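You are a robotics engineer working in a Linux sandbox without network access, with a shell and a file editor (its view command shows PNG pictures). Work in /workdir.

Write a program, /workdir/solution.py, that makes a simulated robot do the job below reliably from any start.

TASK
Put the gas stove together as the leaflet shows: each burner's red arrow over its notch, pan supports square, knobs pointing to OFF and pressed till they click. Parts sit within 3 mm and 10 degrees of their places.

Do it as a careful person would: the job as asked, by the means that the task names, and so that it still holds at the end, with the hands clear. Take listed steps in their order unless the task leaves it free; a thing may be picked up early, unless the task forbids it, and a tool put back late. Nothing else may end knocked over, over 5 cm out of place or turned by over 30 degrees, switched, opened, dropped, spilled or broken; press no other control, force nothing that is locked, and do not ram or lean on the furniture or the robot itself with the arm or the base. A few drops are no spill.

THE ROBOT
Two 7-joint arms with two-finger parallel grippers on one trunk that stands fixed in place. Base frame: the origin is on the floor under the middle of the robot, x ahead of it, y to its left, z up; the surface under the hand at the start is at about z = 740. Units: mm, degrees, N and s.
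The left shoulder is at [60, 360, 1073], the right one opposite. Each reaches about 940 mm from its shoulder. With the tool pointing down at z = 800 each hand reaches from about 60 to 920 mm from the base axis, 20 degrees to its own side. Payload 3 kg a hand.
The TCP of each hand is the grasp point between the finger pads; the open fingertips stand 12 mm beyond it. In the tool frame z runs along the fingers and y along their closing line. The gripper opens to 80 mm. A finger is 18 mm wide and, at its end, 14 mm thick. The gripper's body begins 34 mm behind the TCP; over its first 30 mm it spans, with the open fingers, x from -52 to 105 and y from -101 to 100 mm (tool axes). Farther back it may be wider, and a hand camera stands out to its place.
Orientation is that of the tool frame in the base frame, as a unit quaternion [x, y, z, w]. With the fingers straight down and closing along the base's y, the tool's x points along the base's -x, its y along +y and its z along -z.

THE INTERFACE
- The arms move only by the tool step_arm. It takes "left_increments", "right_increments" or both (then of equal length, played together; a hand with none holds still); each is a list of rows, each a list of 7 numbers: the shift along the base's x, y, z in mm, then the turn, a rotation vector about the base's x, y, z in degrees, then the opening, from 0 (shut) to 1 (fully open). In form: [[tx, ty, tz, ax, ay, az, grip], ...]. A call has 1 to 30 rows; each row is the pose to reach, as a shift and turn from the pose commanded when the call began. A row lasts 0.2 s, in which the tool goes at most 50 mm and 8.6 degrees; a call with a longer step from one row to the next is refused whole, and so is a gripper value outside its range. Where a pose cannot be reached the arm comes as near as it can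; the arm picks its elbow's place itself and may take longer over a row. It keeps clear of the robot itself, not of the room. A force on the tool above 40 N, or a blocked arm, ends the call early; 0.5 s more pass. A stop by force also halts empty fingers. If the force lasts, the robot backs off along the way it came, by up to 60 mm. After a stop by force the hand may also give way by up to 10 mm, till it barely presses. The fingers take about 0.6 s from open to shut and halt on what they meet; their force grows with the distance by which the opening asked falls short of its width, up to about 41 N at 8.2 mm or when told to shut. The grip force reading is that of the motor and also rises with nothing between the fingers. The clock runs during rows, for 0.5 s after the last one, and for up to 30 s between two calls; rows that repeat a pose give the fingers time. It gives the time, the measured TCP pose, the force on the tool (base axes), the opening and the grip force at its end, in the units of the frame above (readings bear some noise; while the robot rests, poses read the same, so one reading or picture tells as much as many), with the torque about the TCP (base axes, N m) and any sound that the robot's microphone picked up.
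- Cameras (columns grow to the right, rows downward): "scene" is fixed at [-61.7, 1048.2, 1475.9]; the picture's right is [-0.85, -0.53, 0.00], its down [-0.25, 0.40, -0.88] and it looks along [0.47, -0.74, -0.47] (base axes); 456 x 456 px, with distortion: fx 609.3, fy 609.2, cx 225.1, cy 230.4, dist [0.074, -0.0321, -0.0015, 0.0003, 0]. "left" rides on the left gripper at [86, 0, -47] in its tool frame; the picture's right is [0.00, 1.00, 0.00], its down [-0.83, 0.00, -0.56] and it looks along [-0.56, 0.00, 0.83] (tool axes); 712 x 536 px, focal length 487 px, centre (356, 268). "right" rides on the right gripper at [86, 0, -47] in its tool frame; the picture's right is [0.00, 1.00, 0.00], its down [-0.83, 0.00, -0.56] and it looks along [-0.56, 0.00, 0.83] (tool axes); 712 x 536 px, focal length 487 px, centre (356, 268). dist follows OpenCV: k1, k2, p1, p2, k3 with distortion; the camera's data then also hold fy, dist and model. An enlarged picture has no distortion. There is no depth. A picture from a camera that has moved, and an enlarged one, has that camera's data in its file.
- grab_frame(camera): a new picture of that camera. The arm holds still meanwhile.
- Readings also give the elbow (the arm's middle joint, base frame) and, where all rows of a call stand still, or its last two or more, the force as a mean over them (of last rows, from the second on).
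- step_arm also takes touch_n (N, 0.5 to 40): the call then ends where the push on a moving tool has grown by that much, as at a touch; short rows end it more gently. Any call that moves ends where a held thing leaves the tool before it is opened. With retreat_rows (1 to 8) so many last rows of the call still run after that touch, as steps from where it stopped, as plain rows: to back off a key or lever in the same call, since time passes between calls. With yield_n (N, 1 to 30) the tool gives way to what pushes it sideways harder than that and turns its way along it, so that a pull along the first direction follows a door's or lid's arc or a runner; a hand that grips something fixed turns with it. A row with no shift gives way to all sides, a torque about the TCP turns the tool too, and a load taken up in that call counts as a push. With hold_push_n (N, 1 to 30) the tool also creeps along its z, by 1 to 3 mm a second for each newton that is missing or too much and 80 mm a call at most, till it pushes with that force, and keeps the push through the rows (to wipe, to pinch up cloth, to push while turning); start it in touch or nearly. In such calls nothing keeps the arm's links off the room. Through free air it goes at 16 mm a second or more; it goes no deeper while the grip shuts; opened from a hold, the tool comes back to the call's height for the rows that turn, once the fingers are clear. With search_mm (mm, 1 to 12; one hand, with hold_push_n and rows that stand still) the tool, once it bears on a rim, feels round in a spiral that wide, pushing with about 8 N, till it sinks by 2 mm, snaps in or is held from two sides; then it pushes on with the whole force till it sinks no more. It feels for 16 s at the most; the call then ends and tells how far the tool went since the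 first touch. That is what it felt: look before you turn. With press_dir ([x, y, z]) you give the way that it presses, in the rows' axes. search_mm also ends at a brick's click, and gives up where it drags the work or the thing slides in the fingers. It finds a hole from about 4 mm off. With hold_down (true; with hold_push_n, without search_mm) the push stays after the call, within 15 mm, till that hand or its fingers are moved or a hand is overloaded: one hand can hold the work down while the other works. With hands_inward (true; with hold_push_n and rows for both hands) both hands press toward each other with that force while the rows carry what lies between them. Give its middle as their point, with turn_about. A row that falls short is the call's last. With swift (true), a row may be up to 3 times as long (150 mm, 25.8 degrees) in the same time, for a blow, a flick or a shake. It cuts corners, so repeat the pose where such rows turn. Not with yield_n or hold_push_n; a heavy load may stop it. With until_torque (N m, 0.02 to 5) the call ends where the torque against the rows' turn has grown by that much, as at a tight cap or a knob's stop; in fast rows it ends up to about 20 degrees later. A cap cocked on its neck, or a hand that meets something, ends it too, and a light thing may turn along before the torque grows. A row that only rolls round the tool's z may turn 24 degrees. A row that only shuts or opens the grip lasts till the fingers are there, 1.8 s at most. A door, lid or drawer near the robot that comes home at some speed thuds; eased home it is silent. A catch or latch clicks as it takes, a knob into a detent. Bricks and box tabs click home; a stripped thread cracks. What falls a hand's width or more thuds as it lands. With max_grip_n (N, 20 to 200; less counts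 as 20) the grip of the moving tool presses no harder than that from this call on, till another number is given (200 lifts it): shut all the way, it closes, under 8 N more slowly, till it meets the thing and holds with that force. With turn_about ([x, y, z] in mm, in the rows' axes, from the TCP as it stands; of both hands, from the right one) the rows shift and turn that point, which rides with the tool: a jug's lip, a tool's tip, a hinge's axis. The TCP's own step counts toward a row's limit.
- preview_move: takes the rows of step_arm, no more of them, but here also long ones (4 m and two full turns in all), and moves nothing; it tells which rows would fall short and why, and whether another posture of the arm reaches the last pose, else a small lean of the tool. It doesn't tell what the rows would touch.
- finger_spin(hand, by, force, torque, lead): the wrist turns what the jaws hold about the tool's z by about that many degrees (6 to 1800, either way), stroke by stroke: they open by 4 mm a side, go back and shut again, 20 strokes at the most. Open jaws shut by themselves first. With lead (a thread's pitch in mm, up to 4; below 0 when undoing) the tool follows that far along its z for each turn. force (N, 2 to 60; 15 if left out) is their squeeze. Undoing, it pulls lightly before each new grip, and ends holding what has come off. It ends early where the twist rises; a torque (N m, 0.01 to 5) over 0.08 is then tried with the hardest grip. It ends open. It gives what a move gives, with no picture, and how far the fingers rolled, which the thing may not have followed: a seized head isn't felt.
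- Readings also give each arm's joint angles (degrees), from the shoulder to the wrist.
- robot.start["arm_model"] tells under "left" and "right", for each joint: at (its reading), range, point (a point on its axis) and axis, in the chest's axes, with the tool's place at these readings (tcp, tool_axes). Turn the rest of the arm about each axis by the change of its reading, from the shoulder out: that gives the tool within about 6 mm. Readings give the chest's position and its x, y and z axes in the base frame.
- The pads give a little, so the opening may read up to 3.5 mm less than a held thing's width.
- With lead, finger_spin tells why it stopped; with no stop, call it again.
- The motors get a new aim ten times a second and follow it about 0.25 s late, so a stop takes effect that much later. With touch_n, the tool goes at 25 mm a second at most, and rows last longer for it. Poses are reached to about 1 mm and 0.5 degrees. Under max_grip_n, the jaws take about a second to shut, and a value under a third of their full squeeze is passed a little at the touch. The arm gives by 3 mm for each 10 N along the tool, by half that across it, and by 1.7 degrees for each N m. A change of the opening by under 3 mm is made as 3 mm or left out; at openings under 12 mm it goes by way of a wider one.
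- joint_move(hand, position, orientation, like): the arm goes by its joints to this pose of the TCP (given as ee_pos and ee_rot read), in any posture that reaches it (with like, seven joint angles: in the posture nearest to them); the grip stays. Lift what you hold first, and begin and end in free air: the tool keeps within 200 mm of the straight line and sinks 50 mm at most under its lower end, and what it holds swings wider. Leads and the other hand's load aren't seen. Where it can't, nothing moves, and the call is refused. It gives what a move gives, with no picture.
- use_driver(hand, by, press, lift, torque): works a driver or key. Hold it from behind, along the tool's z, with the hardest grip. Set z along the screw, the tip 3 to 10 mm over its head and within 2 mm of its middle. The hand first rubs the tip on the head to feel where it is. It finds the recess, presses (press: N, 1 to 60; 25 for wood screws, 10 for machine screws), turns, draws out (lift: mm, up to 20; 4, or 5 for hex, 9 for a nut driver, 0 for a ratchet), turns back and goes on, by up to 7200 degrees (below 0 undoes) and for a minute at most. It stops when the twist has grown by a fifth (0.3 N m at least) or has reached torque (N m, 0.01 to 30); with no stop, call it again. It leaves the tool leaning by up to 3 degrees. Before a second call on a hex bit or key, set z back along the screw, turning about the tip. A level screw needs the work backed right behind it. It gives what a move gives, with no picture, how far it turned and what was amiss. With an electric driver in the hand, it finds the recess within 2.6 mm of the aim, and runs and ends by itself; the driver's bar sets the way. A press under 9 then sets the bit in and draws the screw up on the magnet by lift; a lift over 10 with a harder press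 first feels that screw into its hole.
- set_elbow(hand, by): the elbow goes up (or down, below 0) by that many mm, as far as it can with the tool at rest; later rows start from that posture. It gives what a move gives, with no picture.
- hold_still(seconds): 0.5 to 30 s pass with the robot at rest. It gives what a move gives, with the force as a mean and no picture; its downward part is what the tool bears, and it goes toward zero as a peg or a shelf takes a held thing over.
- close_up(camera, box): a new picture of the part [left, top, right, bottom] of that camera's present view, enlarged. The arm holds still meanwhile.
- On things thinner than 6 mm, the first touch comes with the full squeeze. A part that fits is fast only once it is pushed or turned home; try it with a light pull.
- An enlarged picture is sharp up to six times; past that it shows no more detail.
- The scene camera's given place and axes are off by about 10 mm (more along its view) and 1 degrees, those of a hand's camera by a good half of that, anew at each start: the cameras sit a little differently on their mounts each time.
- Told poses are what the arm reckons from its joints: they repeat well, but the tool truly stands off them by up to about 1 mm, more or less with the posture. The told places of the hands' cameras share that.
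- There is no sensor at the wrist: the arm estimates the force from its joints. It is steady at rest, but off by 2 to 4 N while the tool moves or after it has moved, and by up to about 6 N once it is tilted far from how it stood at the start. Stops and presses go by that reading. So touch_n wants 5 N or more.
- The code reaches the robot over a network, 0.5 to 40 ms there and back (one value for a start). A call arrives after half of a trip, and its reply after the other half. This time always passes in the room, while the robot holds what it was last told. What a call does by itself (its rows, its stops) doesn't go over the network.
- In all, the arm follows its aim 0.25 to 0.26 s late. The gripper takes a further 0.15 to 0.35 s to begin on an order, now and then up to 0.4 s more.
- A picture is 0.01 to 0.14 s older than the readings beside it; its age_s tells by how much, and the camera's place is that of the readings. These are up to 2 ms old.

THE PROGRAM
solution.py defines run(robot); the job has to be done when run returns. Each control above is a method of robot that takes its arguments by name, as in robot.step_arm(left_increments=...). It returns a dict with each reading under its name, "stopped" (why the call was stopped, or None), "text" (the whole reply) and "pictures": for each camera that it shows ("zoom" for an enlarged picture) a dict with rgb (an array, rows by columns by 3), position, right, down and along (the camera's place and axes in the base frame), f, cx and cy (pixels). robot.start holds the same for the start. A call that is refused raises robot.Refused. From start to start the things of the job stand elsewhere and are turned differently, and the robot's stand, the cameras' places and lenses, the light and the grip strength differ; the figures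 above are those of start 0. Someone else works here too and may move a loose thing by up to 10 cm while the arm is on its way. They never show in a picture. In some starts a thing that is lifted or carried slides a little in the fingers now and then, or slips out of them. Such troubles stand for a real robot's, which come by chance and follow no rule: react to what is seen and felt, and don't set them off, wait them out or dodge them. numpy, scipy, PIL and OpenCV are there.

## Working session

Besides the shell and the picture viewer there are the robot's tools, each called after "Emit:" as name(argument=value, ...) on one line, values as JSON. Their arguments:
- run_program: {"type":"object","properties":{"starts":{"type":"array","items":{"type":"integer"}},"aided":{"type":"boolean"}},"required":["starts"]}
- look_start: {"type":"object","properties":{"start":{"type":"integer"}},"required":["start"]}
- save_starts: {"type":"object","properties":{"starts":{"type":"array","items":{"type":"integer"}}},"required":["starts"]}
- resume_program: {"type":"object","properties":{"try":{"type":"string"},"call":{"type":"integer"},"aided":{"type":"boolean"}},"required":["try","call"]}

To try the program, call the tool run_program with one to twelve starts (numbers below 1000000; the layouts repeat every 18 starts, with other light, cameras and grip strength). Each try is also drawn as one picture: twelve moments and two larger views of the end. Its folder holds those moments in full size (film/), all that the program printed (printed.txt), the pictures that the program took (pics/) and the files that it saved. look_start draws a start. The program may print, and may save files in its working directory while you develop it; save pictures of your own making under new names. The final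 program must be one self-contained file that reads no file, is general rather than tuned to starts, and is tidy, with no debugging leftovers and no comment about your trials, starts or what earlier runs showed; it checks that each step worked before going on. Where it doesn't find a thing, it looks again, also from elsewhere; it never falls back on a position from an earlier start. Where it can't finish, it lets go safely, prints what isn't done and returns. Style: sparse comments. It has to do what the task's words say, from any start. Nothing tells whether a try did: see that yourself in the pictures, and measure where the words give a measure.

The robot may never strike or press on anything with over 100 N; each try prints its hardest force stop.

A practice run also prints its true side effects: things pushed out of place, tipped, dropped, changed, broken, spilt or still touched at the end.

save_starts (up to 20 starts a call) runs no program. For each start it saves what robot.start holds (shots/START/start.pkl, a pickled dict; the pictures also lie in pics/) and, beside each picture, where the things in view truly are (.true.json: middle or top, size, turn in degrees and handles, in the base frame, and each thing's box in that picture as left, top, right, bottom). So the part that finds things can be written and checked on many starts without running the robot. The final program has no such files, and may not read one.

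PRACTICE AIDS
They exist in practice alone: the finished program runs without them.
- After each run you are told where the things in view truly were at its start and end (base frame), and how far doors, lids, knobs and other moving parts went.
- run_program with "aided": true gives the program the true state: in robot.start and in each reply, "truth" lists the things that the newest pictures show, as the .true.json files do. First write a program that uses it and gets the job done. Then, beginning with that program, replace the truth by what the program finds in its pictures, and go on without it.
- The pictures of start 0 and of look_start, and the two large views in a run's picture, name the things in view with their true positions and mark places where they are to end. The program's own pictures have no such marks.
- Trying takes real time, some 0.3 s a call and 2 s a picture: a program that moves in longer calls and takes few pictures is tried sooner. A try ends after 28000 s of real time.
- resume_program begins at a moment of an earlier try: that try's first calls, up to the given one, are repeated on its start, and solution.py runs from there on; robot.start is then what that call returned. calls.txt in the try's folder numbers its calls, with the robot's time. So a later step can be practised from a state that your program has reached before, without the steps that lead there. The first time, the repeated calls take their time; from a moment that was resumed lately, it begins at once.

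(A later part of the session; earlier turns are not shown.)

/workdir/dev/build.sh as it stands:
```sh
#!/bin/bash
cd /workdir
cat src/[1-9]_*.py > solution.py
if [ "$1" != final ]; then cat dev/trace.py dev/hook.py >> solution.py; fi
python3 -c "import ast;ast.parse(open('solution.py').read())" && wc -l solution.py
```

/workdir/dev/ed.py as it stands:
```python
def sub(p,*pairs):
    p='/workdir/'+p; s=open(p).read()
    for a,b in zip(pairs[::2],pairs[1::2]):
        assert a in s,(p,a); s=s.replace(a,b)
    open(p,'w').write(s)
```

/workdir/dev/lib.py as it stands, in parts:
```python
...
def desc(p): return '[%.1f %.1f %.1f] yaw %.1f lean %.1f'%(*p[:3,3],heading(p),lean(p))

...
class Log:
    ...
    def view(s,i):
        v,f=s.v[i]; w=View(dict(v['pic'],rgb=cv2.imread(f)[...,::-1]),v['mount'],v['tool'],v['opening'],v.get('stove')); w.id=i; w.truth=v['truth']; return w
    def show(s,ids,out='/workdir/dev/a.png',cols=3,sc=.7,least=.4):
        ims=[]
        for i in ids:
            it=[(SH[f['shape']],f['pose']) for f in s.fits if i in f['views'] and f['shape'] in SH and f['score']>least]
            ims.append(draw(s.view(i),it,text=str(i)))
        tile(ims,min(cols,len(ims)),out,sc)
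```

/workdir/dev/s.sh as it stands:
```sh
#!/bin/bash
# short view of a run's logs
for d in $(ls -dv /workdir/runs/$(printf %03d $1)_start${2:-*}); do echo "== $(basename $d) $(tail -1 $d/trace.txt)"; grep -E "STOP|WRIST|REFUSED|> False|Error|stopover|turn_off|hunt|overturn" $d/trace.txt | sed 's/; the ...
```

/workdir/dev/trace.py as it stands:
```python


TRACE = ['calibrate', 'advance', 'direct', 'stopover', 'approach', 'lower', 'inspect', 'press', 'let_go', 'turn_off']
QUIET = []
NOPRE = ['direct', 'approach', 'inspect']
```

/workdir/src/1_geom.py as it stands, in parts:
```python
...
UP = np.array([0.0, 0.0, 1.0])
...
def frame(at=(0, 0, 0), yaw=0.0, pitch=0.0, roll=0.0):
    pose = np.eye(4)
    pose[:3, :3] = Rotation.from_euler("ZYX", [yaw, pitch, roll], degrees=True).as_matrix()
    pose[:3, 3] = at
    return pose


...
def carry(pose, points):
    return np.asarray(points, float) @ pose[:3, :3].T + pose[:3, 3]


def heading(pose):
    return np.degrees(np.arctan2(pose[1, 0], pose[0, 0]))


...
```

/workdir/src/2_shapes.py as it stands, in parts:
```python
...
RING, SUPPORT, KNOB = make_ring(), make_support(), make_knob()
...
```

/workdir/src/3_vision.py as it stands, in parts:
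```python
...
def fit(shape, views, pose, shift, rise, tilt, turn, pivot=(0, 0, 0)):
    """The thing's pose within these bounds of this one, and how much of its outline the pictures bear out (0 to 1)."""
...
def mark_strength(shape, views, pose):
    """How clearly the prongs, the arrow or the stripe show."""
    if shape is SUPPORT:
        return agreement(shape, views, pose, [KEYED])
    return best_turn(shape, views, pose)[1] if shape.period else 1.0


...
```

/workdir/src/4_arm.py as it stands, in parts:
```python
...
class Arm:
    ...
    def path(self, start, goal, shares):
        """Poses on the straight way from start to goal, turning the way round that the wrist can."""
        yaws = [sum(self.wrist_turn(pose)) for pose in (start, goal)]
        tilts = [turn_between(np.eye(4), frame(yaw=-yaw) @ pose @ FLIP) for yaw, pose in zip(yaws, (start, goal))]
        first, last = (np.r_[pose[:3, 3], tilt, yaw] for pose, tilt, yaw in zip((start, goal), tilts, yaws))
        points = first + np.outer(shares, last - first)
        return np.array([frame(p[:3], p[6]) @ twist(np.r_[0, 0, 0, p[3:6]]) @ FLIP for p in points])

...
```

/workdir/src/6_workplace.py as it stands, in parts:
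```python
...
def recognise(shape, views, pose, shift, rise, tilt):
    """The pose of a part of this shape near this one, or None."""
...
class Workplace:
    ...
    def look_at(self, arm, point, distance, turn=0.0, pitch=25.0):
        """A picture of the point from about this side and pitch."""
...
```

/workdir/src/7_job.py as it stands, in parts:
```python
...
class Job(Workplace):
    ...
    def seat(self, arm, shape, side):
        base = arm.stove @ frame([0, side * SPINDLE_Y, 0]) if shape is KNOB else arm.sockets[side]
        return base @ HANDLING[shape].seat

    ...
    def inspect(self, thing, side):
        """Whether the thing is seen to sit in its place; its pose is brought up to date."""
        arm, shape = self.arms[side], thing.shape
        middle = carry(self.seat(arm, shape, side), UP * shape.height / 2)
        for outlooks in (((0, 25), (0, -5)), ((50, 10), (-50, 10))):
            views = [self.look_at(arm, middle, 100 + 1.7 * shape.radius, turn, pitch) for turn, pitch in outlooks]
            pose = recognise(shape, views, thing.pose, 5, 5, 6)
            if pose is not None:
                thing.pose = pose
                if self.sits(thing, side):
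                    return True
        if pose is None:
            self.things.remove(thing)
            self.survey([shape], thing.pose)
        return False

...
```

```bash
cd /workdir; cat dev/lib.py; grep -h -B3 "inspect -> " runs/02[67]_start*/trace.txt | grep "fit pan support" | awk '{print $10, $12, $13, $14}' | sort | awk '{printf "%s | ", $0} END {print ""}' | cut -c1-4000
```

```text
import pickle,time,glob,os,sys,json
exec(''.join(open(f).read() for f in sorted(glob.glob('/workdir/src/[1-9]_*.py'))))
np.set_printoptions(precision=2,suppress=True,linewidth=160)
def oldview(n,mount,opening=80):
    d=pickle.load(open(n+'.pkl','rb')); v=View(d['pic'],mount,np.eye(4),opening)
    M=np.eye(4); M[:3,:3]=np.array([[0,1,0],[-.8268,0,-.5624],[-.5624,0,.8268]]).T; M[:3,3]=[86,0,-47]
    v.tool=v.told@inv(M); return v
def draw(view,items,crop=False,text=''):
    im=np.clip(255*(view.rgb/255)**.7,0,255).astype(np.uint8).copy()
    for shape,pose in items:
        t=shape.table; e=carry(inv(pose),view.pose[:3,3])-t[:,:3]
        a,b=((t[:,k:k+3]*e).sum(1)>0 for k in(6,9)); t=t[np.where(t[:,17]>0,a^b,a|b)]
        P=carry(pose,t[:,:3]); P=P[view.sees(P,[(shape,pose)])]
        for u in view.project(P): cv2.circle(im,tuple(np.round(u*16).astype(int)),18,(0,255,0),-1,cv2.LINE_AA,4)
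    cv2.putText(im,text,(4,im.shape[0]-8),0,.7,(255,255,0),2)
    return im
def tile(ims,cols,out,sc=.55):
    ims=[cv2.resize(i,None,fx=sc,fy=sc,interpolation=cv2.INTER_AREA) for i in ims]
    while len(ims)%cols: ims.append(np.zeros_like(ims[0]))
    cv2.imwrite(out,np.vstack([np.hstack(ims[i:i+cols]) for i in range(0,len(ims),cols)])[...,::-1])
def desc(p): return '[%.1f %.1f %.1f] yaw %.1f lean %.1f'%(*p[:3,3],heading(p),lean(p))

SH={s.name:s for s in (RING,SUPPORT,LARGE,SMALL,KNOB)}
class Log:
    def __init__(s,run):
        s.dir=glob.glob('/workdir/runs/%03d_start%s'%(int(str(run).split('.')[0]),str(run).split('.')[1] if '.' in str(run) else '*'))[0]; s.d=pickle.load(open(s.dir+'/log.pkl','rb'))
        fs=[f for f in sorted(glob.glob(s.dir+'/pics/*.png'),key=lambda f:int(os.path.basename(f).split('_')[0])) if not os.path.basename(f).startswith('000') and ('left' in f or 'right' in f)]
        s.v={v['id']:(v,f) for v,f in zip(s.d['views'],fs)}; s.fits=s.d['fits']
    def view(s,i):
        v,f=s.v[i]; w=View(dict(v['pic'],rgb=cv2.imread(f)[...,::-1]),v['mount'],v['tool'],v['opening'],v.get('stove')); w.id=i; w.truth=v['truth']; return w
    def show(s,ids,out='/workdir/dev/a.png',cols=3,sc=.7,least=.4):
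        ims=[]
        for i in ids:
            it=[(SH[f['shape']],f['pose']) for f in s.fits if i in f['views'] and f['shape'] in SH and f['score']>least]
            ims.append(draw(s.view(i),it,text=str(i)))
        tile(ims,min(cols,len(ims)),out,sc)
804.1 l0.8] 0.49 c0.54 | 804.4 l0.8] 0.46 c0.51 | 804.6 l0.8] 0.45 c0.50 | 804.8 l1.7] 0.39 c0.33 | 806.8 l2.4] 0.41 c0.33 | 808.7 l0.1] 0.52 c0.52 | 808.8 l0.3] 0.55 c0.55 | 808.9 l0.4] 0.51 c0.51 | 809.0 l0.1] 0.50 c0.53 | 809.0 l0.3] 0.55 c0.57 | 809.0 l0.4] 0.51 c0.51 | 809.3 l0.2] 0.55 c0.55 | 809.3 l0.3] 0.56 c0.58 | 809.3 l0.3] 0.57 c0.56 | 809.4 l0.3] 0.56 c0.59 | 809.4 l0.3] 0.57 c0.54 | 809.5 l0.3] 0.52 c0.56 | 809.5 l0.6] 0.48 c0.52 | 809.6 l0.1] 0.54 c0.55 | 809.6 l0.2] 0.54 c0.54 | 809.7 l0.2] 0.52 c0.54 | 809.7 l0.3] 0.51 c0.54 | 809.7 l0.3] 0.54 c0.55 | 809.9 l0.2] 0.51 c0.53 | 810.0 l0.0] 0.48 c0.48 | 810.0 l0.1] 0.52 c0.46 | 810.0 l0.1] 0.53 c0.50 | 810.0 l0.2] 0.49 c0.46 | 810.0 l0.2] 0.49 c0.52 | 810.0 l0.2] 0.50 c0.52 | 810.0 l0.2] 0.51 c0.51 | 810.1 l0.1] 0.49 c0.48 | 810.1 l0.1] 0.50 c0.56 | 810.1 l0.1] 0.52 c0.55 | 810.1 l0.2] 0.51 c0.46 | 810.1 l0.2] 0.55 c0.50 | 810.1 l0.3] 0.51 c0.56 | 810.1 l0.4] 0.47 c0.49 | 810.2 l0.1] 0.45 c0.54 | 810.2 l0.1] 0.53 c0.56 | 810.2 l0.1] 0.54 c0.53 | 810.2 l0.2] 0.46 c0.55 | 810.2 l0.2] 0.49 c0.52 | 810.2 l0.2] 0.54 c0.51 | 810.2 l0.3] 0.48 c0.52 | 810.2 l0.4] 0.48 c0.49 | 810.3 l0.1] 0.49 c0.51 | 810.3 l0.1] 0.56 c0.53 | 810.3 l0.2] 0.50 c0.51 | 810.3 l0.2] 0.52 c0.53 | 810.3 l0.2] 0.54 c0.50 | 810.3 l0.3] 0.55 c0.57 | 810.4 l0.1] 0.42 c0.44 | 810.4 l0.1] 0.45 c0.45 | 810.4 l0.1] 0.48 c0.51 | 810.4 l0.1] 0.49 c0.57 | 810.4 l0.1] 0.53 c0.57 | 810.4 l0.2] 0.46 c0.55 | 810.4 l0.2] 0.48 c0.51 | 810.4 l0.2] 0.49 c0.50 | 810.4 l0.3] 0.48 c0.47 | 810.4 l0.3] 0.48 c0.47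 | 810.5 l0.0] 0.48 c0.50 | 810.5 l0.1] 0.40 c0.43 | 810.5 l0.1] 0.44 c0.47 | 810.5 l0.1] 0.46 c0.51 | 810.5 l0.1] 0.47 c0.50 | 810.5 l0.1] 0.50 c0.54 | 810.5 l0.2] 0.43 c0.45 | 810.5 l0.2] 0.44 c0.54 | 810.5 l0.2] 0.46 c0.54 | 810.5 l0.2] 0.46 c0.54 | 810.5 l0.2] 0.47 c0.55 | 810.5 l0.2] 0.52 c0.57 | 810.5 l0.2] 0.55 c0.52 | 810.6 l0.2] 0.49 c0.49 | 810.7 l0.2] 0.44 c0.51 | 810.7 l0.2] 0.46 c0.48 | 810.7 l0.2] 0.51 c0.54 | 810.7 l0.2] 0.55 c0.52 | 810.8 l0.1] 0.47 c0.51 | 810.8 l0.2] 0.52 c0.55 | 810.9 l0.1] 0.47 c0.50 | 810.9 l0.1] 0.52 c0.50 | 810.9 l0.2] 0.54 c0.55 | 811.0 l0.3] 0.48 c0.59 | 811.0 l0.3] 0.50 c0.46 | 811.0 l0.3] 0.51 c0.47 | 811.1 l0.1] 0.44 c0.52 | 811.1 l0.2] 0.48 c0.50 | 811.1 l0.2] 0.58 c0.57 | 811.1 l0.3] 0.50 c0.50 | 811.2 l0.1] 0.49 c0.52 | 811.3 l0.2] 0.53 c0.49 | 811.3 l0.2] 0.58 c0.57 | 811.3 l0.3] 0.52 c0.52 | 811.4 l0.2] 0.48 c0.60 | 811.4 l0.2] 0.49 c0.51 | 811.4 l0.3] 0.52 c0.54 | 811.4 l0.3] 0.53 c0.53 | 811.7 l0.2] 0.50 c0.48 | y-0.1 0.60 c0.54  | y-0.2 0.61 c0.59  | 
```

```bash
cd /workdir/dev; cat > /tmp/v1.py <<'EOF'
import sys; sys.path.insert(0,'/workdir/dev')
from lib import *
L=Log('27.52'); L.show([415,419,423,427],cols=2,sc=.9,least=.3)
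for ids in ([415,419],[423,427],[435,439],[443,447],[455,459]):
    vs=[L.view(i) for i in ids]
    f=[f for f in L.fits if f['views']==ids][0]
    print(ids,'start',desc(f['start']),'->',desc(f['pose']),f['score'])
    for z in (804,806,808,809,810,811,812):
        p,s=fit(SUPPORT,vs,frame([673,-378,z],heading(f['pose'])),1.5,1,1,2)
        print('   ',z,desc(p),'%.2f'%s)
EOF
python3 /tmp/v1.py
```

```text
[415, 419] start [672.7 -378.0 810.2] yaw -0.1 lean 0.1 -> [674.8 -378.0 804.4] yaw 0.0 lean 0.8 0.4645513919789095
    804 [674.7 -378.0 804.4] yaw 0.0 lean 0.8 0.46
    806 [674.8 -378.0 804.4] yaw 0.0 lean 0.8 0.46
    808 [672.9 -377.9 810.3] yaw -0.1 lean 0.1 0.44
    809 [672.9 -377.9 810.3] yaw -0.1 lean 0.1 0.44
    810 [672.8 -377.9 810.4] yaw -0.1 lean 0.1 0.44
    811 [672.8 -377.9 810.4] yaw -0.1 lean 0.1 0.44
    812 [672.6 -377.9 810.7] yaw -0.1 lean 0.1 0.43
[423, 427] start [674.8 -378.0 804.4] yaw 0.0 lean 0.8 -> [673.5 -377.5 806.8] yaw 0.2 lean 2.4 0.4111343332203157
    804 [673.9 -377.8 804.2] yaw -0.3 lean 0.6 0.36
    806 [673.5 -377.5 806.8] yaw 0.2 lean 2.4 0.41
    808 [672.7 -377.9 810.1] yaw -0.1 lean 0.1 0.46
    809 [672.7 -377.9 810.1] yaw -0.1 lean 0.1 0.46
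    810 [672.7 -377.9 810.1] yaw -0.1 lean 0.1 0.46
    811 [672.7 -377.9 810.1] yaw -0.1 lean 0.1 0.46
    812 [672.7 -377.9 810.1] yaw -0.1 lean 0.1 0.46
[435, 439] start [673.3 -377.7 809.0] yaw -0.1 lean 0.0 -> [674.9 -378.1 804.1] yaw -0.0 lean 0.8 0.48853130507948445
    804 [674.9 -378.1 804.1] yaw -0.0 lean 0.8 0.49
    806 [674.9 -378.1 804.1] yaw -0.1 lean 0.8 0.48
    808 [673.1 -377.9 810.0] yaw -0.1 lean 0.2 0.47
    809 [673.1 -378.0 810.0] yaw -0.1 lean 0.2 0.47
    810 [673.1 -378.0 810.0] yaw -0.1 lean 0.2 0.47
    811 [673.0 -378.0 810.1] yaw -0.1 lean 0.2 0.46
    812 [672.9 -378.0 810.2] yaw -0.1 lean 0.1 0.46
[443, 447] start [674.9 -378.1 804.1] yaw -0.0 lean 0.8 -> [673.1 -378.1 804.8] yaw 0.3 lean 1.7 0.38836836178632844
    804 [673.9 -377.8 804.1] yaw 0.1 lean 1.1 0.39
    806 [673.5 -377.4 806.8] yaw 0.3 lean 2.4 0.41
    808 [672.7 -377.9 810.0] yaw -0.1 lean 0.1 0.49
    809 [672.7 -377.9 810.0] yaw -0.1 lean 0.1 0.49
    810 [672.7 -377.9 810.0] yaw -0.1 lean 0.1 0.49
    811 [672.7 -377.9 810.0] yaw -0.2 lean 0.1 0.49
    812 [672.7 -377.9 810.0] yaw -0.1 lean 0.1 0.49
[455, 459] start [673.6 -377.5 809.0] yaw -0.2 lean 0.0 -> [674.4 -378.0 804.6] yaw -0.0 lean 0.8 0.4533815595631577
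    804 [674.4 -378.0 804.5] yaw -0.0 lean 0.8 0.45
    806 [674.6 -377.7 805.5] yaw -0.2 lean 0.9 0.40
    808 [673.5 -378.0 807.8] yaw -0.1 lean 1.4 0.40
    809 [673.8 -378.1 809.2] yaw -0.0 lean 0.6 0.41
    810 [673.8 -378.2 809.2] yaw -0.0 lean 0.6 0.41
    811 [673.6 -378.1 809.3] yaw -0.0 lean 0.5 0.41
    812 [672.2 -378.0 811.0] yaw -0.1 lean 0.2 0.38
```

View /workdir/dev/a.png

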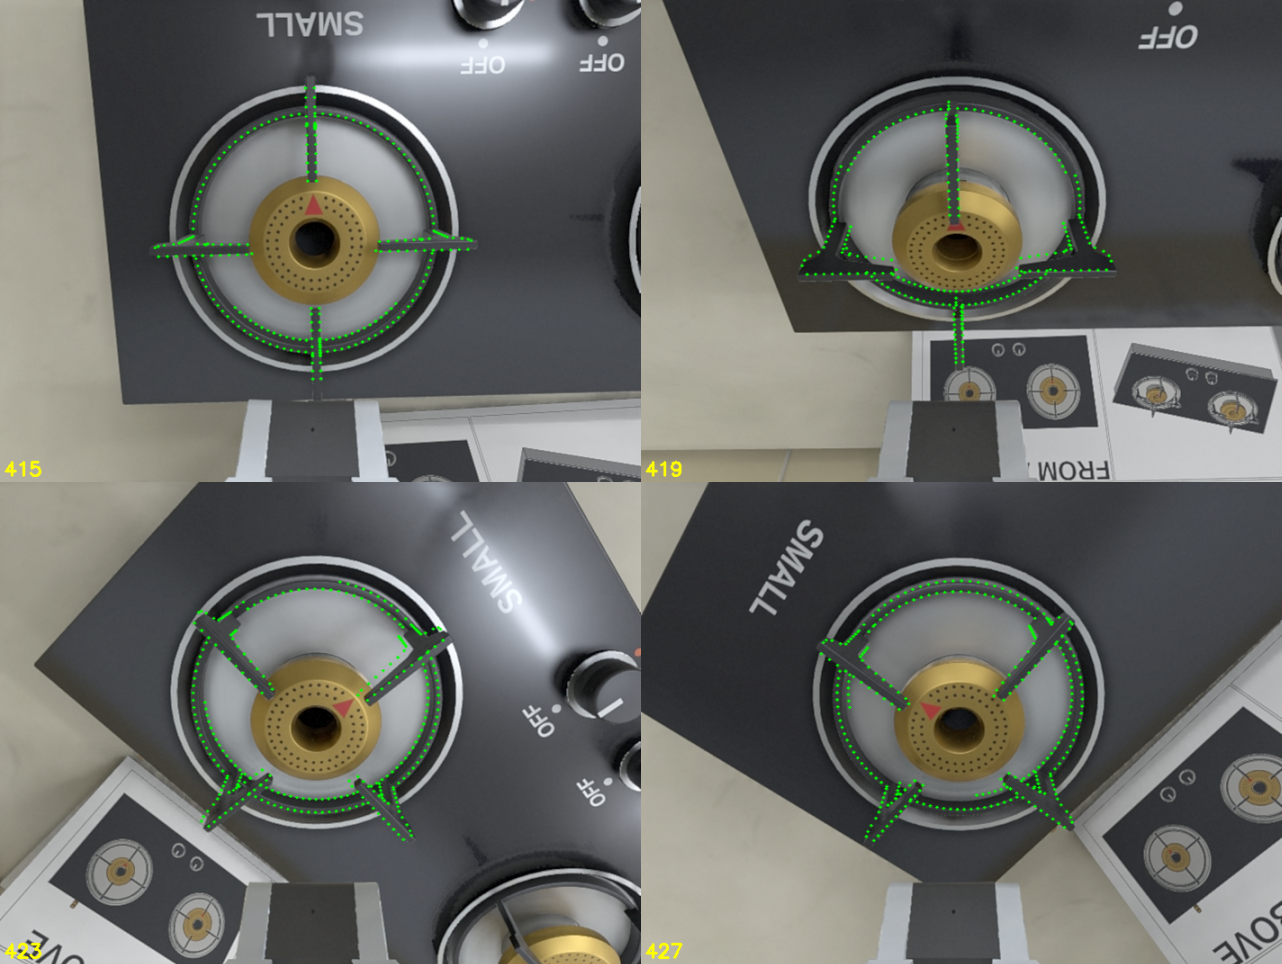

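```bash
cd /workdir; cat > /tmp/e3.py <<'EOF'
import sys; sys.path.insert(0,'dev')
from ed import sub
sub('src/7_job.py',
'''        arm, shape = self.arms[side], thing.shape
        middle = carry(self.seat(arm, shape, side), UP * shape.height / 2)
''','''        arm, shape, expected, views = self.arms[side], thing.shape, thing.pose, []
        middle = carry(self.seat(arm, shape, side), UP * shape.height / 2)
''',
'''            views = [self.look_at(arm, middle, 100 + 1.7 * shape.radius, turn, pitch) for turn, pitch in outlooks]
            pose = recognise(shape, views, thing.pose, 5, 5, 6)
''','''            views += [self.look_at(arm, middle, 100 + 1.7 * shape.radius, turn, pitch) for turn, pitch in outlooks]
            pose = recognise(shape, views, expected, 5, 5, 6)
''')
EOF
python3 /tmp/e3.py; cat > /tmp/v2.py <<'EOF'
import sys; sys.path.insert(0,'/workdir/dev')
from lib import *
L=Log('27.52')
for ids in ([415,419,423,427],[435,439,443,447],[455,459,463,467]):
    vs=[L.view(i) for i in ids]
    f=[f for f in L.fits if f['views']==ids[:2]][0]
    p,s=fit(SUPPORT,vs,f['start'],5,5,6,180)
    print(ids,'start',desc(f['start']),'->',desc(p),'%.2f'%s,'%.2f'%mark_strength(SUPPORT,vs,p))
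EOF
python3 /tmp/v2.py; grep -h "inspect -> False" -B4 runs/01[45]_start*/trace.txt runs/026_start*/trace.txt | cut -c1-170 | head -60
```

```text
[415, 419, 423, 427] start [672.7 -378.0 810.2] yaw -0.1 lean 0.1 -> [672.7 -377.9 810.3] yaw -0.1 lean 0.1 0.45 0.48
[435, 439, 443, 447] start [673.3 -377.7 809.0] yaw -0.1 lean 0.0 -> [672.7 -377.9 810.2] yaw -0.1 lean 0.1 0.46 0.47
[455, 459, 463, 467] start [673.6 -377.5 809.0] yaw -0.2 lean 0.0 -> [672.8 -378.0 810.1] yaw -0.1 lean 0.1 0.46 0.49
```

```bash
cd /workdir; dev/build.sh
```

```text
1394 solution.py
```

Emit:
run_program(starts=[59,60,61,62,63,64,65,66,67,68,69,70])

```text
start 59: the program ran to its end; ended at 550 s after 436 calls; force stops 0; side effects: none; picture: runs/028_start59/film.png
truly, at the start (base frame, mm): burner drip ring middle [498.0, 258.0, 746.0], turned -71.0 degrees; large brass burner middle [427.0, 50.0, 754.0], turned -52.0 degrees; pan support middle [735.0, 217.0, 765.0], turned -113.0 degrees; burner drip ring middle [495.0, -585.0, 746.0], turned -93.0 degrees; small brass burner middle [443.0, -368.0, 754.0], turned -173.0 degrees; pan support middle [726.0, -578.0, 765.0], turned 148.0 degrees; gas knob middle [427.0, -162.0, 752.0], turned 121.0 degrees; gas knob middle [454.0, -278.0, 752.0], turned 55.0 degrees; gas stove middle [652.0, -150.0, 784.0], turned -90.0 degrees
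truly, at the end (base frame, mm): burner drip ring middle [674.0, -23.0, 814.0], turned -56.0 degrees; large brass burner middle [673.0, -22.0, 830.0], turned -90.0 degrees; pan support middle [673.0, -23.0, 836.0], turned -90.0 degrees; burner drip ring middle [673.0, -279.0, 814.0], turned -93.0 degrees; small brass burner middle [674.0, -278.0, 830.0], turned -90.0 degrees; pan support middle [673.0, -279.0, 836.0], turned -180.0 degrees; gas knob middle [545.0, -117.0, 822.0], turned -90.0 degrees; gas knob middle [545.0, -183.0, 822.0], turned -89.0 degrees; gas stove middle [652.0, -150.0, 784.0], turned -90.0 degrees

start 60: the program ran to its end; ended at 537 s after 424 calls; force stops 0; side effects: none; picture: runs/028_start60/film.png
truly, at the start (base frame, mm): burner drip ring middle [511.0, 311.0, 746.0], turned -78.0 degrees; large brass burner middle [485.0, 108.0, 754.0], turned -57.0 degrees; pan support middle [746.0, 304.0, 765.0], turned -120.0 degrees; burner drip ring middle [532.0, -543.0, 746.0], turned -36.0 degrees; small brass burner middle [477.0, -305.0, 754.0], turned 111.0 degrees; pan support middle [753.0, -551.0, 765.0], turned -3.0 degrees; gas knob middle [476.0, -8.0, 752.0], turned 142.0 degrees; gas knob middle [476.0, -116.0, 752.0], turned 105.0 degrees; gas stove middle [702.0, -100.0, 784.0], turned -90.0 degrees; stove leaflet middle [963.0, -104.0, 873.0], turned -89.0 degrees
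truly, at the end (base frame, mm): burner drip ring middle [724.0, 27.0, 814.0], turned -48.0 degrees; large brass burner middle [723.0, 28.0, 830.0], turned -90.0 degrees; pan support middle [722.0, 27.0, 836.0], turned -90.0 degrees; burner drip ring middle [723.0, -228.0, 814.0], turned -37.0 degrees; small brass burner middle [723.0, -229.0, 830.0], turned -90.0 degrees; pan support middle [723.0, -229.0, 836.0], turned 0.0 degrees; gas knob middle [595.0, -133.0, 822.0], turned -92.0 degrees; gas knob middle [595.0, -67.0, 822.0], turned -89.0 degrees; gas stove middle [702.0, -100.0, 784.0], turned -90.0 degrees; stove leaflet middle [963.0, -104.0, 873.0], turned -89.0 degrees

start 61: the program ran to its end; ended at 546 s after 432 calls; force stops 0; side effects: none; picture: runs/028_start61/film.png
truly, at the start (base frame, mm): burner drip ring middle [492.0, 236.0, 746.0], turned 93.0 degrees; large brass burner middle [472.0, 39.0, 754.0], turned -141.0 degrees; pan support middle [725.0, 233.0, 765.0], turned -33.0 degrees; burner drip ring middle [522.0, -645.0, 746.0], turned -90.0 degrees; small brass burner middle [486.0, -440.0, 754.0], turned -36.0 degrees; pan support middle [855.0, -658.0, 765.0], turned -69.0 degrees; gas knob middle [469.0, -184.0, 752.0], turned 177.0 degrees; gas knob middle [497.0, -115.0, 752.0], turned 179.0 degrees; gas stove middle [702.0, -200.0, 784.0], turned -90.0 degrees
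truly, at the end (base frame, mm): burner drip ring middle [723.0, -73.0, 814.0], turned 63.0 degrees; large brass burner middle [723.0, -72.0, 830.0], turned -90.0 degrees; pan support middle [723.0, -73.0, 836.0], turned 0.0 degrees; burner drip ring middle [723.0, -328.0, 814.0], turned -89.0 degrees; small brass burner middle [724.0, -328.0, 830.0], turned -90.0 degrees; pan support middle [723.0, -328.0, 836.0], turned 0.0 degrees; gas knob middle [595.0, -167.0, 822.0], turned -92.0 degrees; gas knob middle [595.0, -233.0, 822.0], turned -93.0 degrees; gas stove middle [702.0, -200.0, 784.0], turned -90.0 degrees

start 62: the program ran to its end; ended at 586 s after 441 calls; force stops 0; side effects: none; picture: runs/028_start62/film.png
truly, at the start (base frame, mm): burner drip ring middle [522.0, 249.0, 746.0], turned -175.0 degrees; large brass burner middle [429.0, 11.0, 754.0], turned -79.0 degrees; pan support middle [860.0, 219.0, 765.0], turned -17.0 degrees; burner drip ring middle [443.0, -523.0, 746.0], turned -90.0 degrees; small brass burner middle [455.0, -274.0, 754.0], turned -173.0 degrees; pan support middle [664.0, -612.0, 765.0], turned 82.0 degrees; gas knob middle [373.0, -165.0, 752.0], turned 126.0 degrees; gas knob middle [441.0, -155.0, 752.0], turned 73.0 degrees; gas stove middle [652.0, -150.0, 784.0], turned -90.0 degrees
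truly, at the end (base frame, mm): burner drip ring middle [672.0, -22.0, 814.0], turned 134.0 degrees; large brass burner middle [673.0, -23.0, 830.0], turned -91.0 degrees; pan support middle [672.0, -23.0, 836.0], turned 0.0 degrees; burner drip ring middle [673.0, -278.0, 814.0], turned -91.0 degrees; small brass burner middle [673.0, -279.0, 830.0], turned -90.0 degrees; pan support middle [674.0, -279.0, 836.0], turned 90.0 degrees; gas knob middle [545.0, -183.0, 822.0], turned -89.0 degrees; gas knob middle [545.0, -117.0, 822.0], turned -89.0 degrees; gas stove middle [652.0, -150.0, 784.0], turned -90.0 degrees
drip ring: it slipped from the right hand

start 63: the program ran to its end; ended at 522 s after 418 calls; force stops 0; side effects: none; picture: runs/028_start63/film.png
truly, at the start (base frame, mm): burner drip ring middle [566.0, 303.0, 746.0], turned -79.0 degrees; large brass burner middle [514.0, 91.0, 754.0], turned 52.0 degrees; pan support middle [784.0, 274.0, 765.0], turned 59.0 degrees; burner drip ring middle [673.0, -520.0, 746.0], turned -64.0 degrees; small brass burner middle [513.0, -300.0, 754.0], turned 171.0 degrees; pan support middle [912.0, -546.0, 765.0], turned 24.0 degrees; gas knob middle [557.0, -158.0, 752.0], turned 27.0 degrees; gas knob middle [522.0, -54.0, 752.0], turned 66.0 degrees; gas stove middle [752.0, -100.0, 784.0], turned -90.0 degrees
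truly, at the end (base frame, mm): burner drip ring middle [773.0, 29.0, 814.0], turned -79.0 degrees; large brass burner middle [773.0, 27.0, 830.0], turned -90.0 degrees; pan support middle [772.0, 28.0, 836.0], turned 90.0 degrees; burner drip ring middle [772.0, -228.0, 814.0], turned -63.0 degrees; small brass burner middle [774.0, -228.0, 830.0], turned -90.0 degrees; pan support middle [772.0, -229.0, 836.0], turned 90.0 degrees; gas knob middle [645.0, -133.0, 822.0], turned -87.0 degrees; gas knob middle [645.0, -67.0, 822.0], turned -89.0 degrees; gas stove middle [752.0, -100.0, 784.0], turned -90.0 degrees

start 64: the program ran to its end; ended at 568 s after 448 calls; force stops 0; side effects: none; picture: runs/028_start64/film.png
truly, at the start (base frame, mm): burner drip ring middle [495.0, 322.0, 746.0], turned -134.0 degrees; large brass burner middle [392.0, 49.0, 754.0], turned 47.0 degrees; pan support middle [727.0, 225.0, 765.0], turned -14.0 degrees; burner drip ring middle [465.0, -542.0, 746.0], turned -103.0 degrees; small brass burner middle [429.0, -360.0, 754.0], turned -143.0 degrees; pan support middle [687.0, -531.0, 765.0], turned -79.0 degrees; gas knob middle [418.0, -46.0, 752.0], turned -87.0 degrees; gas knob middle [459.0, -268.0, 752.0], turned -126.0 degrees; gas stove middle [652.0, -150.0, 784.0], turned -90.0 degrees
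truly, at the end (base frame, mm): burner drip ring middle [673.0, -22.0, 814.0], turned -105.0 degrees; large brass burner middle [673.0, -22.0, 830.0], turned -90.0 degrees; pan support middle [673.0, -21.0, 836.0], turned 0.0 degrees; burner drip ring middle [672.0, -279.0, 814.0], turned -103.0 degrees; small brass burner middle [673.0, -278.0, 830.0], turned -90.0 degrees; pan support middle [673.0, -279.0, 836.0], turned -90.0 degrees; gas knob middle [545.0, -117.0, 822.0], turned -89.0 degrees; gas knob middle [545.0, -183.0, 822.0], turned -91.0 degrees; gas stove middle [652.0, -150.0, 784.0], turned -90.0 degrees

start 65: the program ran to its end; ended at 563 s after 433 calls; force stops 0; side effects: none; picture: runs/028_start65/film.png
truly, at the start (base frame, mm): burner drip ring middle [535.0, 251.0, 746.0], turned -63.0 degrees; large brass burner middle [385.0, 57.0, 754.0], turned -114.0 degrees; pan support middle [790.0, 291.0, 765.0], turned -117.0 degrees; burner drip ring middle [506.0, -635.0, 746.0], turned 70.0 degrees; small brass burner middle [456.0, -337.0, 754.0], turned -1.0 degrees; pan support middle [732.0, -549.0, 765.0], turned 26.0 degrees; gas knob middle [411.0, -97.0, 752.0], turned -141.0 degrees; gas knob middle [430.0, -191.0, 752.0], turned -147.0 degrees; gas stove middle [652.0, -150.0, 784.0], turned -90.0 degrees
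truly, at the end (base frame, mm): burner drip ring middle [673.0, -23.0, 814.0], turned -122.0 degrees; large brass burner middle [672.0, -21.0, 830.0], turned -90.0 degrees; pan support middle [672.0, -22.0, 836.0], turned -90.0 degrees; burner drip ring middle [673.0, -277.0, 814.0], turned 71.0 degrees; small brass burner middle [673.0, -278.0, 830.0], turned -88.0 degrees; pan support middle [672.0, -278.0, 836.0], turned 0.0 degrees; gas knob middle [545.0, -117.0, 822.0], turned -89.0 degrees; gas knob middle [545.0, -183.0, 822.0], turned -89.0 degrees; gas stove middle [652.0, -150.0, 784.0], turned -90.0 degrees

start 66: the program ran to its end; ended at 544 s after 442 calls; force stops 0; side effects: none; picture: runs/028_start66/film.png
truly, at the start (base frame, mm): burner drip ring middle [489.0, 191.0, 746.0], turned 97.0 degrees; large brass burner middle [488.0, -20.0, 754.0], turned -61.0 degrees; pan support middle [711.0, 220.0, 765.0], turned 52.0 degrees; burner drip ring middle [567.0, -631.0, 746.0], turned -119.0 degrees; small brass burner middle [474.0, -414.0, 754.0], turned -130.0 degrees; pan support middle [788.0, -597.0, 765.0], turned -104.0 degrees; gas knob middle [501.0, -122.0, 752.0], turned -103.0 degrees; gas knob middle [515.0, -212.0, 752.0], turned -55.0 degrees; gas stove middle [702.0, -200.0, 784.0], turned -90.0 degrees
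truly, at the end (base frame, mm): burner drip ring middle [724.0, -72.0, 814.0], turned 97.0 degrees; large brass burner middle [723.0, -71.0, 830.0], turned -91.0 degrees; pan support middle [723.0, -71.0, 836.0], turned 90.0 degrees; burner drip ring middle [722.0, -328.0, 814.0], turned -119.0 degrees; small brass burner middle [724.0, -328.0, 830.0], turned -89.0 degrees; pan support middle [723.0, -328.0, 836.0], turned -90.0 degrees; gas knob middle [595.0, -167.0, 822.0], turned -91.0 degrees; gas knob middle [595.0, -233.0, 822.0], turned -89.0 degrees; gas stove middle [702.0, -200.0, 784.0], turned -90.0 degrees

start 67: the program ran to its end; ended at 525 s after 420 calls; force stops 0; side effects: none; picture: runs/028_start67/film.png
truly, at the start (base frame, mm): burner drip ring middle [601.0, 237.0, 746.0], turned -64.0 degrees; large brass burner middle [473.0, 44.0, 754.0], turned 106.0 degrees; pan support middle [822.0, 224.0, 765.0], turned -9.0 degrees; burner drip ring middle [616.0, -557.0, 746.0], turned 38.0 degrees; small brass burner middle [472.0, -356.0, 754.0], turned 92.0 degrees; pan support middle [910.0, -546.0, 765.0], turned -145.0 degrees; gas knob middle [503.0, -97.0, 752.0], turned -56.0 degrees; gas knob middle [463.0, -164.0, 752.0], turned 22.0 degrees; gas stove middle [702.0, -150.0, 784.0], turned -90.0 degrees
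truly, at the end (base frame, mm): burner drip ring middle [723.0, -23.0, 814.0], turned -65.0 degrees; large brass burner middle [723.0, -22.0, 830.0], turned -90.0 degrees; pan support middle [723.0, -23.0, 836.0], turned 0.0 degrees; burner drip ring middle [722.0, -279.0, 814.0], turned 38.0 degrees; small brass burner middle [723.0, -278.0, 830.0], turned -90.0 degrees; pan support middle [723.0, -279.0, 836.0], turned -90.0 degrees; gas knob middle [595.0, -183.0, 822.0], turned -89.0 degrees; gas knob middle [595.0, -117.0, 822.0], turned -90.0 degrees; gas stove middle [702.0, -150.0, 784.0], turned -90.0 degrees

start 68: the program ran to its end; ended at 530 s after 429 calls; force stops 0; side effects: none; picture: runs/028_start68/film.png
truly, at the start (base frame, mm): burner drip ring middle [472.0, 327.0, 746.0], turned 77.0 degrees; large brass burner middle [429.0, 99.0, 754.0], turned -144.0 degrees; pan support middle [762.0, 260.0, 765.0], turned -171.0 degrees; burner drip ring middle [483.0, -528.0, 746.0], turned -85.0 degrees; small brass burner middle [423.0, -349.0, 754.0], turned -142.0 degrees; pan support middle [682.0, -577.0, 765.0], turned -15.0 degrees; gas knob middle [411.0, -59.0, 752.0], turned -108.0 degrees; gas knob middle [439.0, -168.0, 752.0], turned -26.0 degrees; gas stove middle [652.0, -150.0, 784.0], turned -90.0 degrees
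truly, at the end (base frame, mm): burner drip ring middle [673.0, -21.0, 814.0], turned 120.0 degrees; large brass burner middle [673.0, -22.0, 830.0], turned -90.0 degrees; pan support middle [673.0, -22.0, 836.0], turned 180.0 degrees; burner drip ring middle [673.0, -278.0, 814.0], turned -86.0 degrees; small brass burner middle [674.0, -278.0, 830.0], turned -90.0 degrees; pan support middle [672.0, -278.0, 836.0], turned 0.0 degrees; gas knob middle [545.0, -117.0, 822.0], turned -89.0 degrees; gas knob middle [545.0, -183.0, 822.0], turned -89.0 degrees; gas stove middle [652.0, -150.0, 784.0], turned -90.0 degrees

start 69: the program ran to its end; ended at 577 s after 441 calls; force stops 0; side effects: none; picture: runs/028_start69/film.png
truly, at the start (base frame, mm): burner drip ring middle [453.0, 260.0, 746.0], turned -125.0 degrees; large brass burner middle [421.0, 13.0, 754.0], turned 180.0 degrees; pan support middle [727.0, 245.0, 765.0], turned 50.0 degrees; burner drip ring middle [479.0, -622.0, 746.0], turned 159.0 degrees; small brass burner middle [412.0, -416.0, 754.0], turned 88.0 degrees; pan support middle [742.0, -604.0, 765.0], turned -138.0 degrees; gas knob middle [416.0, -91.0, 752.0], turned 121.0 degrees; gas knob middle [430.0, -217.0, 752.0], turned -142.0 degrees; gas stove middle [652.0, -200.0, 784.0], turned -90.0 degrees
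truly, at the end (base frame, mm): burner drip ring middle [673.0, -73.0, 814.0], turned -156.0 degrees; large brass burner middle [674.0, -72.0, 830.0], turned -90.0 degrees; pan support middle [674.0, -73.0, 836.0], turned 90.0 degrees; burner drip ring middle [674.0, -328.0, 814.0], turned 158.0 degrees; small brass burner middle [673.0, -329.0, 830.0], turned -90.0 degrees; pan support middle [673.0, -328.0, 836.0], turned -180.0 degrees; gas knob middle [545.0, -233.0, 822.0], turned -92.0 degrees; gas knob middle [545.0, -167.0, 822.0], turned -91.0 degrees; gas stove middle [652.0, -200.0, 784.0], turned -90.0 degrees

start 70: the program ran to its end; ended at 747 s after 587 calls; force stops 0; side effects: none; picture: runs/028_start70/film.png
truly, at the start (base frame, mm): burner drip ring middle [475.0, 219.0, 746.0], turned -144.0 degrees; large brass burner middle [427.0, -26.0, 754.0], turned 108.0 degrees; pan support middle [734.0, 194.0, 765.0], turned 52.0 degrees; burner drip ring middle [496.0, -724.0, 746.0], turned 21.0 degrees; small brass burner middle [405.0, -469.0, 754.0], turned -32.0 degrees; pan support middle [750.0, -692.0, 765.0], turned -54.0 degrees; gas knob middle [410.0, -210.0, 752.0], turned 80.0 degrees; gas knob middle [469.0, -289.0, 752.0], turned 107.0 degrees; gas stove middle [652.0, -250.0, 784.0], turned -90.0 degrees
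truly, at the end (base frame, mm): burner drip ring middle [673.0, -123.0, 814.0], turned -174.0 degrees; large brass burner middle [673.0, -121.0, 830.0], turned -90.0 degrees; pan support middle [672.0, -123.0, 836.0], turned 90.0 degrees; burner drip ring middle [673.0, -377.0, 814.0], turned 23.0 degrees; small brass burner middle [673.0, -379.0, 830.0], turned -90.0 degrees; pan support middle [672.0, -378.0, 836.0], turned -90.0 degrees; gas knob middle [545.0, -217.0, 822.0], turned -91.0 degrees; gas knob middle [545.0, -283.0, 822.0], turned -89.0 degrees; gas stove middle [652.0, -250.0, 784.0], turned -90.0 degrees
drip ring: it slipped from the right hand
large burner: the large burner would not go down
```

```bash
cd /workdir; dev/s.sh 28 | grep -v "WRIST [lr]"; awk '$1>=100 && $1<=440' runs/028_start70/trace.txt | grep -v WRIST | cut -c1-190
```

```text
== 028_start59  550 436  END real 502s
 298 232   approach -> False
== 028_start60  537 424  END real 511s
== 028_start61  546 432  END real 503s
 312 239   approach -> False
== 028_start62  586 441  END real 531s
 131 106   STOP row 7 (right hand): SLIP [445.4, 268.9, 806.2] 79.9 0.0 11
 242 177    WRIST unwind right
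== 028_start63  522 418  END real 503s
== 028_start64  568 448  END real 525s
 379 290    WRIST unwind right
 425 328   turn_off left knob[544.5 -117.2 811.6 y-7.2 l0.6]
== 028_start65  563 433  END real 520s
 174 135   approach -> False
 318 234    WRIST unwind right
== 028_start66  544 442  END real 500s
 326 257   approach -> False
== 028_start67  525 420  END real 496s
== 028_start68  530 429  END real 504s
== 028_start69  577 441  END real 518s
 322 234    WRIST unwind right
== 028_start70  747 587  END real 697s
 179 138   STOP row 10 (right hand): SLIP [535.7, -792.9, 837.2] 79.9 0.0 11
 347 274   lower -> False
 629 492   stopover knob[470.2 -288.7 739.7 y-163.3 l0.0] -1
 629 494   stopover -> plan(9.9 left knob[470.2 -288.7 739.7 y-163.3 l0.0] pick<470.2 -288.7 761.2 y-3 p-16 r-0> end<430.2 -210.2 761.7 y20 p-16 r0>)
large burner: the large burner would not go down
 102  88  fit drip ring (V88) [475.8 218.9 739.4 y0.1 l0.0] 0.88  
 102  88  fit pan support (V88) [735.4 192.8 739.2 y-38.3 l0.0] 0.85 c0.69 
 102  88  advance drip ring 1
 107  90    preview right hand would fall short: row 9 (row 9: the arm is stretched; short by 18.0 mm and 6.0 degrees; another posture of the arm reaches the last pose)
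 107  91   direct -> plan(12.0 right drip ring[475.8 218.9 739.4 y0.1 l0.0] pick<410.4 256.6 755.5 y60 p-0 r-0> end<633.0 -52.7 822.7 y30 p0 r-35>)
 115  95    fit drip ring (V95) [475.9 219.5 740.1 y0.1 l0.1] 0.88  
 121  98    fit drip ring (V95 V98) [475.9 219.5 740.0 y0.1 l0.2] 0.88  
 121  98    agree 0.91
 121  98   approach -> True
 125 101   feel short 0.7 lat [-0.7  0.2] F [-0.9, 0.6, 0.1]  q [45, 56, 20, 84, -24, 44, 13]
 126 102   shut 7.2 42.6
 129 103   lower right [673.2 -122.2 807.6 y-29.9 l0.0] ..
 135 107    fit drip ring (V107) [673.0 -124.0 838.8 y-30.7 l0.6] 0.74  
 138 111    fit drip ring (V111) [673.4 -121.9 836.0 y-29.5 l0.4] 0.75  
 142 113    feel short -0.4 lat [-0.2 -0.4] F [-1.3, 2.5, -2.3]  q [42, 40, -7, 100, -38, 52, 32]
 142 113   lower -> True
 146 116  advance drip ring 1
 158 125    fit drip ring (V121 V125) [673.0 -122.9 808.1 y-30.1 l0.1] 0.73  
 158 125   inspect -> True
 158 125  advance drip ring -1
 163 127   direct -> plan(11.1 right drip ring[496.4 -723.9 740.7 y0.1 l0.0] pick<534.2 -789.3 756.9 y30 p-0 r-0> end<713.3 -447.7 822.9 y30 p0 r35>)
 168 131    fit drip ring (V131) [495.9 -724.1 739.7 y0.1 l0.1] 0.77  
 172 134    fit drip ring (V131 V134) [495.8 -724.2 739.9 y0.1 l0.1] 0.78  
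 172 134    agree 0.85
 172 134   approach -> True
 176 136   feel short -0.5 lat [ 0.2 -0.1] F [-0.9, 0.7, -1.7]  q [-18, 48, -25, 103, 32, 36, -92]
 177 137   shut 6.0 42.5
 179 138   STOP stopped in row 10 (right hand): the held thing left the tool; the commanded pose is now the measured one [535.7, -792.9, 837.2] 79.9 0.0 11
 179 138   let_go right True
 186 144    fit drip ring (V144) [502.4 -730.5 739.0 y0.1 l0.0] 0.62  
 186 144    fit pan support (V144) [751.4 -692.2 739.5 y36.0 l0.0] 0.82 c0.68 
 200 156    fit small burner (V156) [406.0 -469.5 739.6 y-121.8 l0.0] 0.89 c0.40 
 200 156  advance drip ring -1
 200 157   direct -> plan(11.7 right drip ring[502.4 -730.5 739.0 y0.1 l0.0] pick<464.7 -795.9 755.2 y-30 p0 r-0> end<633.0 -447.8 822.9 y-30 p0 r35>)
 206 161    fit drip ring (V161) [502.0 -730.0 740.0 y0.1 l0.1] 0.86  
 210 164    fit drip ring (V161 V164) [501.9 -730.0 740.2 y0.1 l0.1] 0.82  
 210 164    agree 0.77
 210 164   approach -> True
 214 166   feel short 0.1 lat [ 0. -0.] F [0.4, 1.0, -0.5]  q [-19, 43, -27, 113, 35, 32, -40]
 215 167   shut 7.0 42.8
 218 168   lower right [673.1 -378.2 807.8 y0.1 l0.0] ..
 224 172    fit drip ring (V172) [668.5 -374.7 838.8 y3.9 l1.1] 0.78  
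 227 176    fit drip ring (V176) [673.1 -377.9 835.6 y-0.0 l0.3] 0.78  
 231 178    feel short -0.2 lat [ 0.1 -0.3] F [4.8, 1.7, -1.6]  q [-12, 27, -2, 122, 64, 38, -34]
 231 178   lower -> True
 235 181  advance drip ring -1
 242 189    fit drip ring (V185 V189) [673.8 -376.8 808.1 y0.1 l0.1] 0.71  
 242 189   inspect -> True
 242 189  advance large burner 1
 242 190   direct -> plan(6.4 right large burner[427.1 -26.2 739.7 y18.2 l0.0] pick<432.5 -0.3 764.7 y-12 p-0 r-0> end<660.0 -145.2 840.6 y150 p-0 r0>)
 248 194    fit large burner (V194) [427.4 -26.0 740.2 y18.3 l0.0] 0.86 c0.46 
 252 197    fit large burner (V194 V197) [427.1 -25.9 740.7 y18.3 l0.2] 0.82 c0.44 
 252 197    agree 0.82
 252 197   approach -> True
 256 199   feel short -0.2 lat [0.2 0.3] F [0.7, 0.2, 0.5]  q [39, 29, 4, 132, -6, 19, 60]
 257 200   shut 31.0 42.8
 259 201   lower right [673.2 -122.2 815.6 y-179.9 l0.0] ..
 271 207    fit large burner (V207) [673.0 -124.2 842.2 y179.1 l3.6] 0.52 c-0.01 
 274 211    fit large burner (V211) [673.3 -122.6 835.1 y-179.4 l0.4] 0.53 c-0.01 
 280 215    feel short 9.9 lat [ 0.4 -0.4] F [1.2, 0.2, -2.5] touch q [-2, 35, 24, 107, -26, 42, -113]
 282 218    fit large burner (V218) [672.7 -122.2 834.9 y-178.3 l0.3] 0.59 c-0.01 
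 284 221    fit large burner (V221) [673.1 -122.3 835.4 y-179.0 l0.6] 0.67 c-0.01 
 288 223    feel short 4.0 lat [0.5 0.7] F [0.5, 2.3, -3.4] touch q [-1, 35, 23, 107, -25, 41, -111]
 290 226    fit large burner (V226) [672.6 -122.8 834.9 y-179.1 l0.7] 0.72 c0.00 
 294 228    feel short 3.2 lat [0.7 0.2] F [-1.2, 2.2, -3.2] touch q [-2, 36, 24, 107, -25, 41, -114]
 297 231    fit large burner (V231) [672.9 -122.7 835.2 y-175.3 l0.6] 0.82 c0.00 
 302 234    feel short 8.4 lat [0.5 0.3] F [2.4, 1.6, -4.6] touch q [-1, 34, 23, 108, -24, 41, -106]
 304 237    fit large burner (V237) [673.6 -122.2 835.6 y176.1 l0.0] 0.83 c0.00 
 310 241    feel short 3.6 lat [ 1.5 -0.5] F [3.5, 1.5, -2.4] touch q [-2, 35, 23, 108, -25, 40, -109]
 312 244    fit large burner (V244) [668.2 -121.5 834.9 y-179.9 l1.1] 0.81 c0.00 
 315 246    feel short 13.2 lat [-1.1  0.2] F [0.1, -0.3, -4.4] touch q [-2, 34, 23, 108, -25, 42, -109]
 317 249    fit large burner (V249) [677.3 -122.0 835.0 y180.0 l0.2] 0.79 c0.00 
 321 251    feel short 3.1 lat [0.2 1.8] F [-0.4, 2.6, 6.1]  q [-2, 35, 24, 108, -25, 41, -110]
 323 254    fit large burner (V254) [672.4 -126.7 831.7 y-179.7 l0.6] 0.80 c0.00 
 327 257    feel short 12.7 lat [-0.2 -0.8] F [1.3, -3.2, -1.0] touch q [-2, 34, 24, 108, -25, 41, -109]
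 329 260    fit large burner (V260) [672.7 -118.8 835.1 y-180.0 l0.6] 0.82 c0.00 
 336 265    feel short 8.2 lat [ 0.4 -0.4] F [-0.4, 1.3, -1.1] touch q [-3, 35, 25, 107, -26, 41, -117]
 338 268    fit large burner (V268) [673.2 -122.4 835.6 y-172.0 l0.4] 0.82 c0.00 
 346 273    feel short 8.7 lat [0.2 0.4] F [0.3, 0.6, -2.9] touch q [0, 34, 22, 108, -24, 42, -102]
 347 274   lower -> False
 347 274   let_go right False
 362 279    feel short 2.3 lat [ 0.4 -0.5] F [1.4, 2.0, 1.5]  q [35, 30, 8, 131, -2, 21, 59]
 366 282  advance large burner 1
 366 283    preview right hand would fall short: row 10, 11 (row 10: joint 7 at its end (1 is at the shoulder); short by 9.0 mm and 47.0 degrees; another posture of the arm reaches the last 
 371 285    preview left hand would fall short: row 10, 11 (row 10: joint 7 at its end (1 is at the shoulder); short by 14.0 mm and 71.0 degrees; another posture of the arm reaches the last 
 371 286   direct -> plan(7.0 right large burner[426.7 -26.3 742.6 y18.3 l0.5] pick<444.3 -6.3 767.5 y-42 p-0 r-0> end<650.2 -135.5 840.6 y120 p-0 r0>)
 376 290    fit large burner (V290) [427.3 -27.7 740.0 y15.1 l0.3] 0.84 c0.47 
 376 290    fit knob (V290) [428.4 -29.6 740.9 y82.3 l0.0] 0.40 c0.20 
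 380 293    fit large burner (V290 V293) [427.1 -27.5 740.4 y15.2 l0.2] 0.84 c0.47 
 380 293    agree 0.85
 380 293   approach -> True
 385 296   feel short 0.8 lat [0.4 0.2] F [0.2, 0.8, -0.6]  q [32, 30, 9, 130, -12, 21, 96]
 386 297   shut 30.5 42.7
 388 298   lower right [673.2 -122.2 815.6 y-179.9 l0.0] ..
 400 304    fit large burner (V304) [671.7 -123.2 840.0 y179.8 l2.0] 0.82 c0.00 
 406 310    fit large burner (V310) [673.4 -122.4 835.5 y-179.7 l0.3] 0.82 c0.00 
 413 315    feel short 2.9 lat [0.4 0.5] F [-0.4, 2.0, 3.4]  q [-6, 37, 29, 108, -28, 42, -81]
 413 315   lower -> True
 416 317  advance large burner 1
 429 326    fit large burner (V322 V326) [673.5 -121.3 816.3 y179.5 l0.2] 0.85 c0.47 
 429 326   inspect -> True
 429 326  advance small burner -1
 434 328   direct -> plan(7.7 right small burner[406.0 -469.5 739.6 y-121.8 l0.0] pick<406.0 -469.5 756.8 y-12 p8 r0> end<673.1 -378.2 833.0 y-70 p8 r-0>)
 439 332    fit small burner (V332) [405.6 -469.5 740.1 y-121.8 l0.0] 0.85 c0.46 
 439 332    fit knob (V332) [407.8 -465.9 740.3 y123.3 l0.0] 0.38 c0.25 
```

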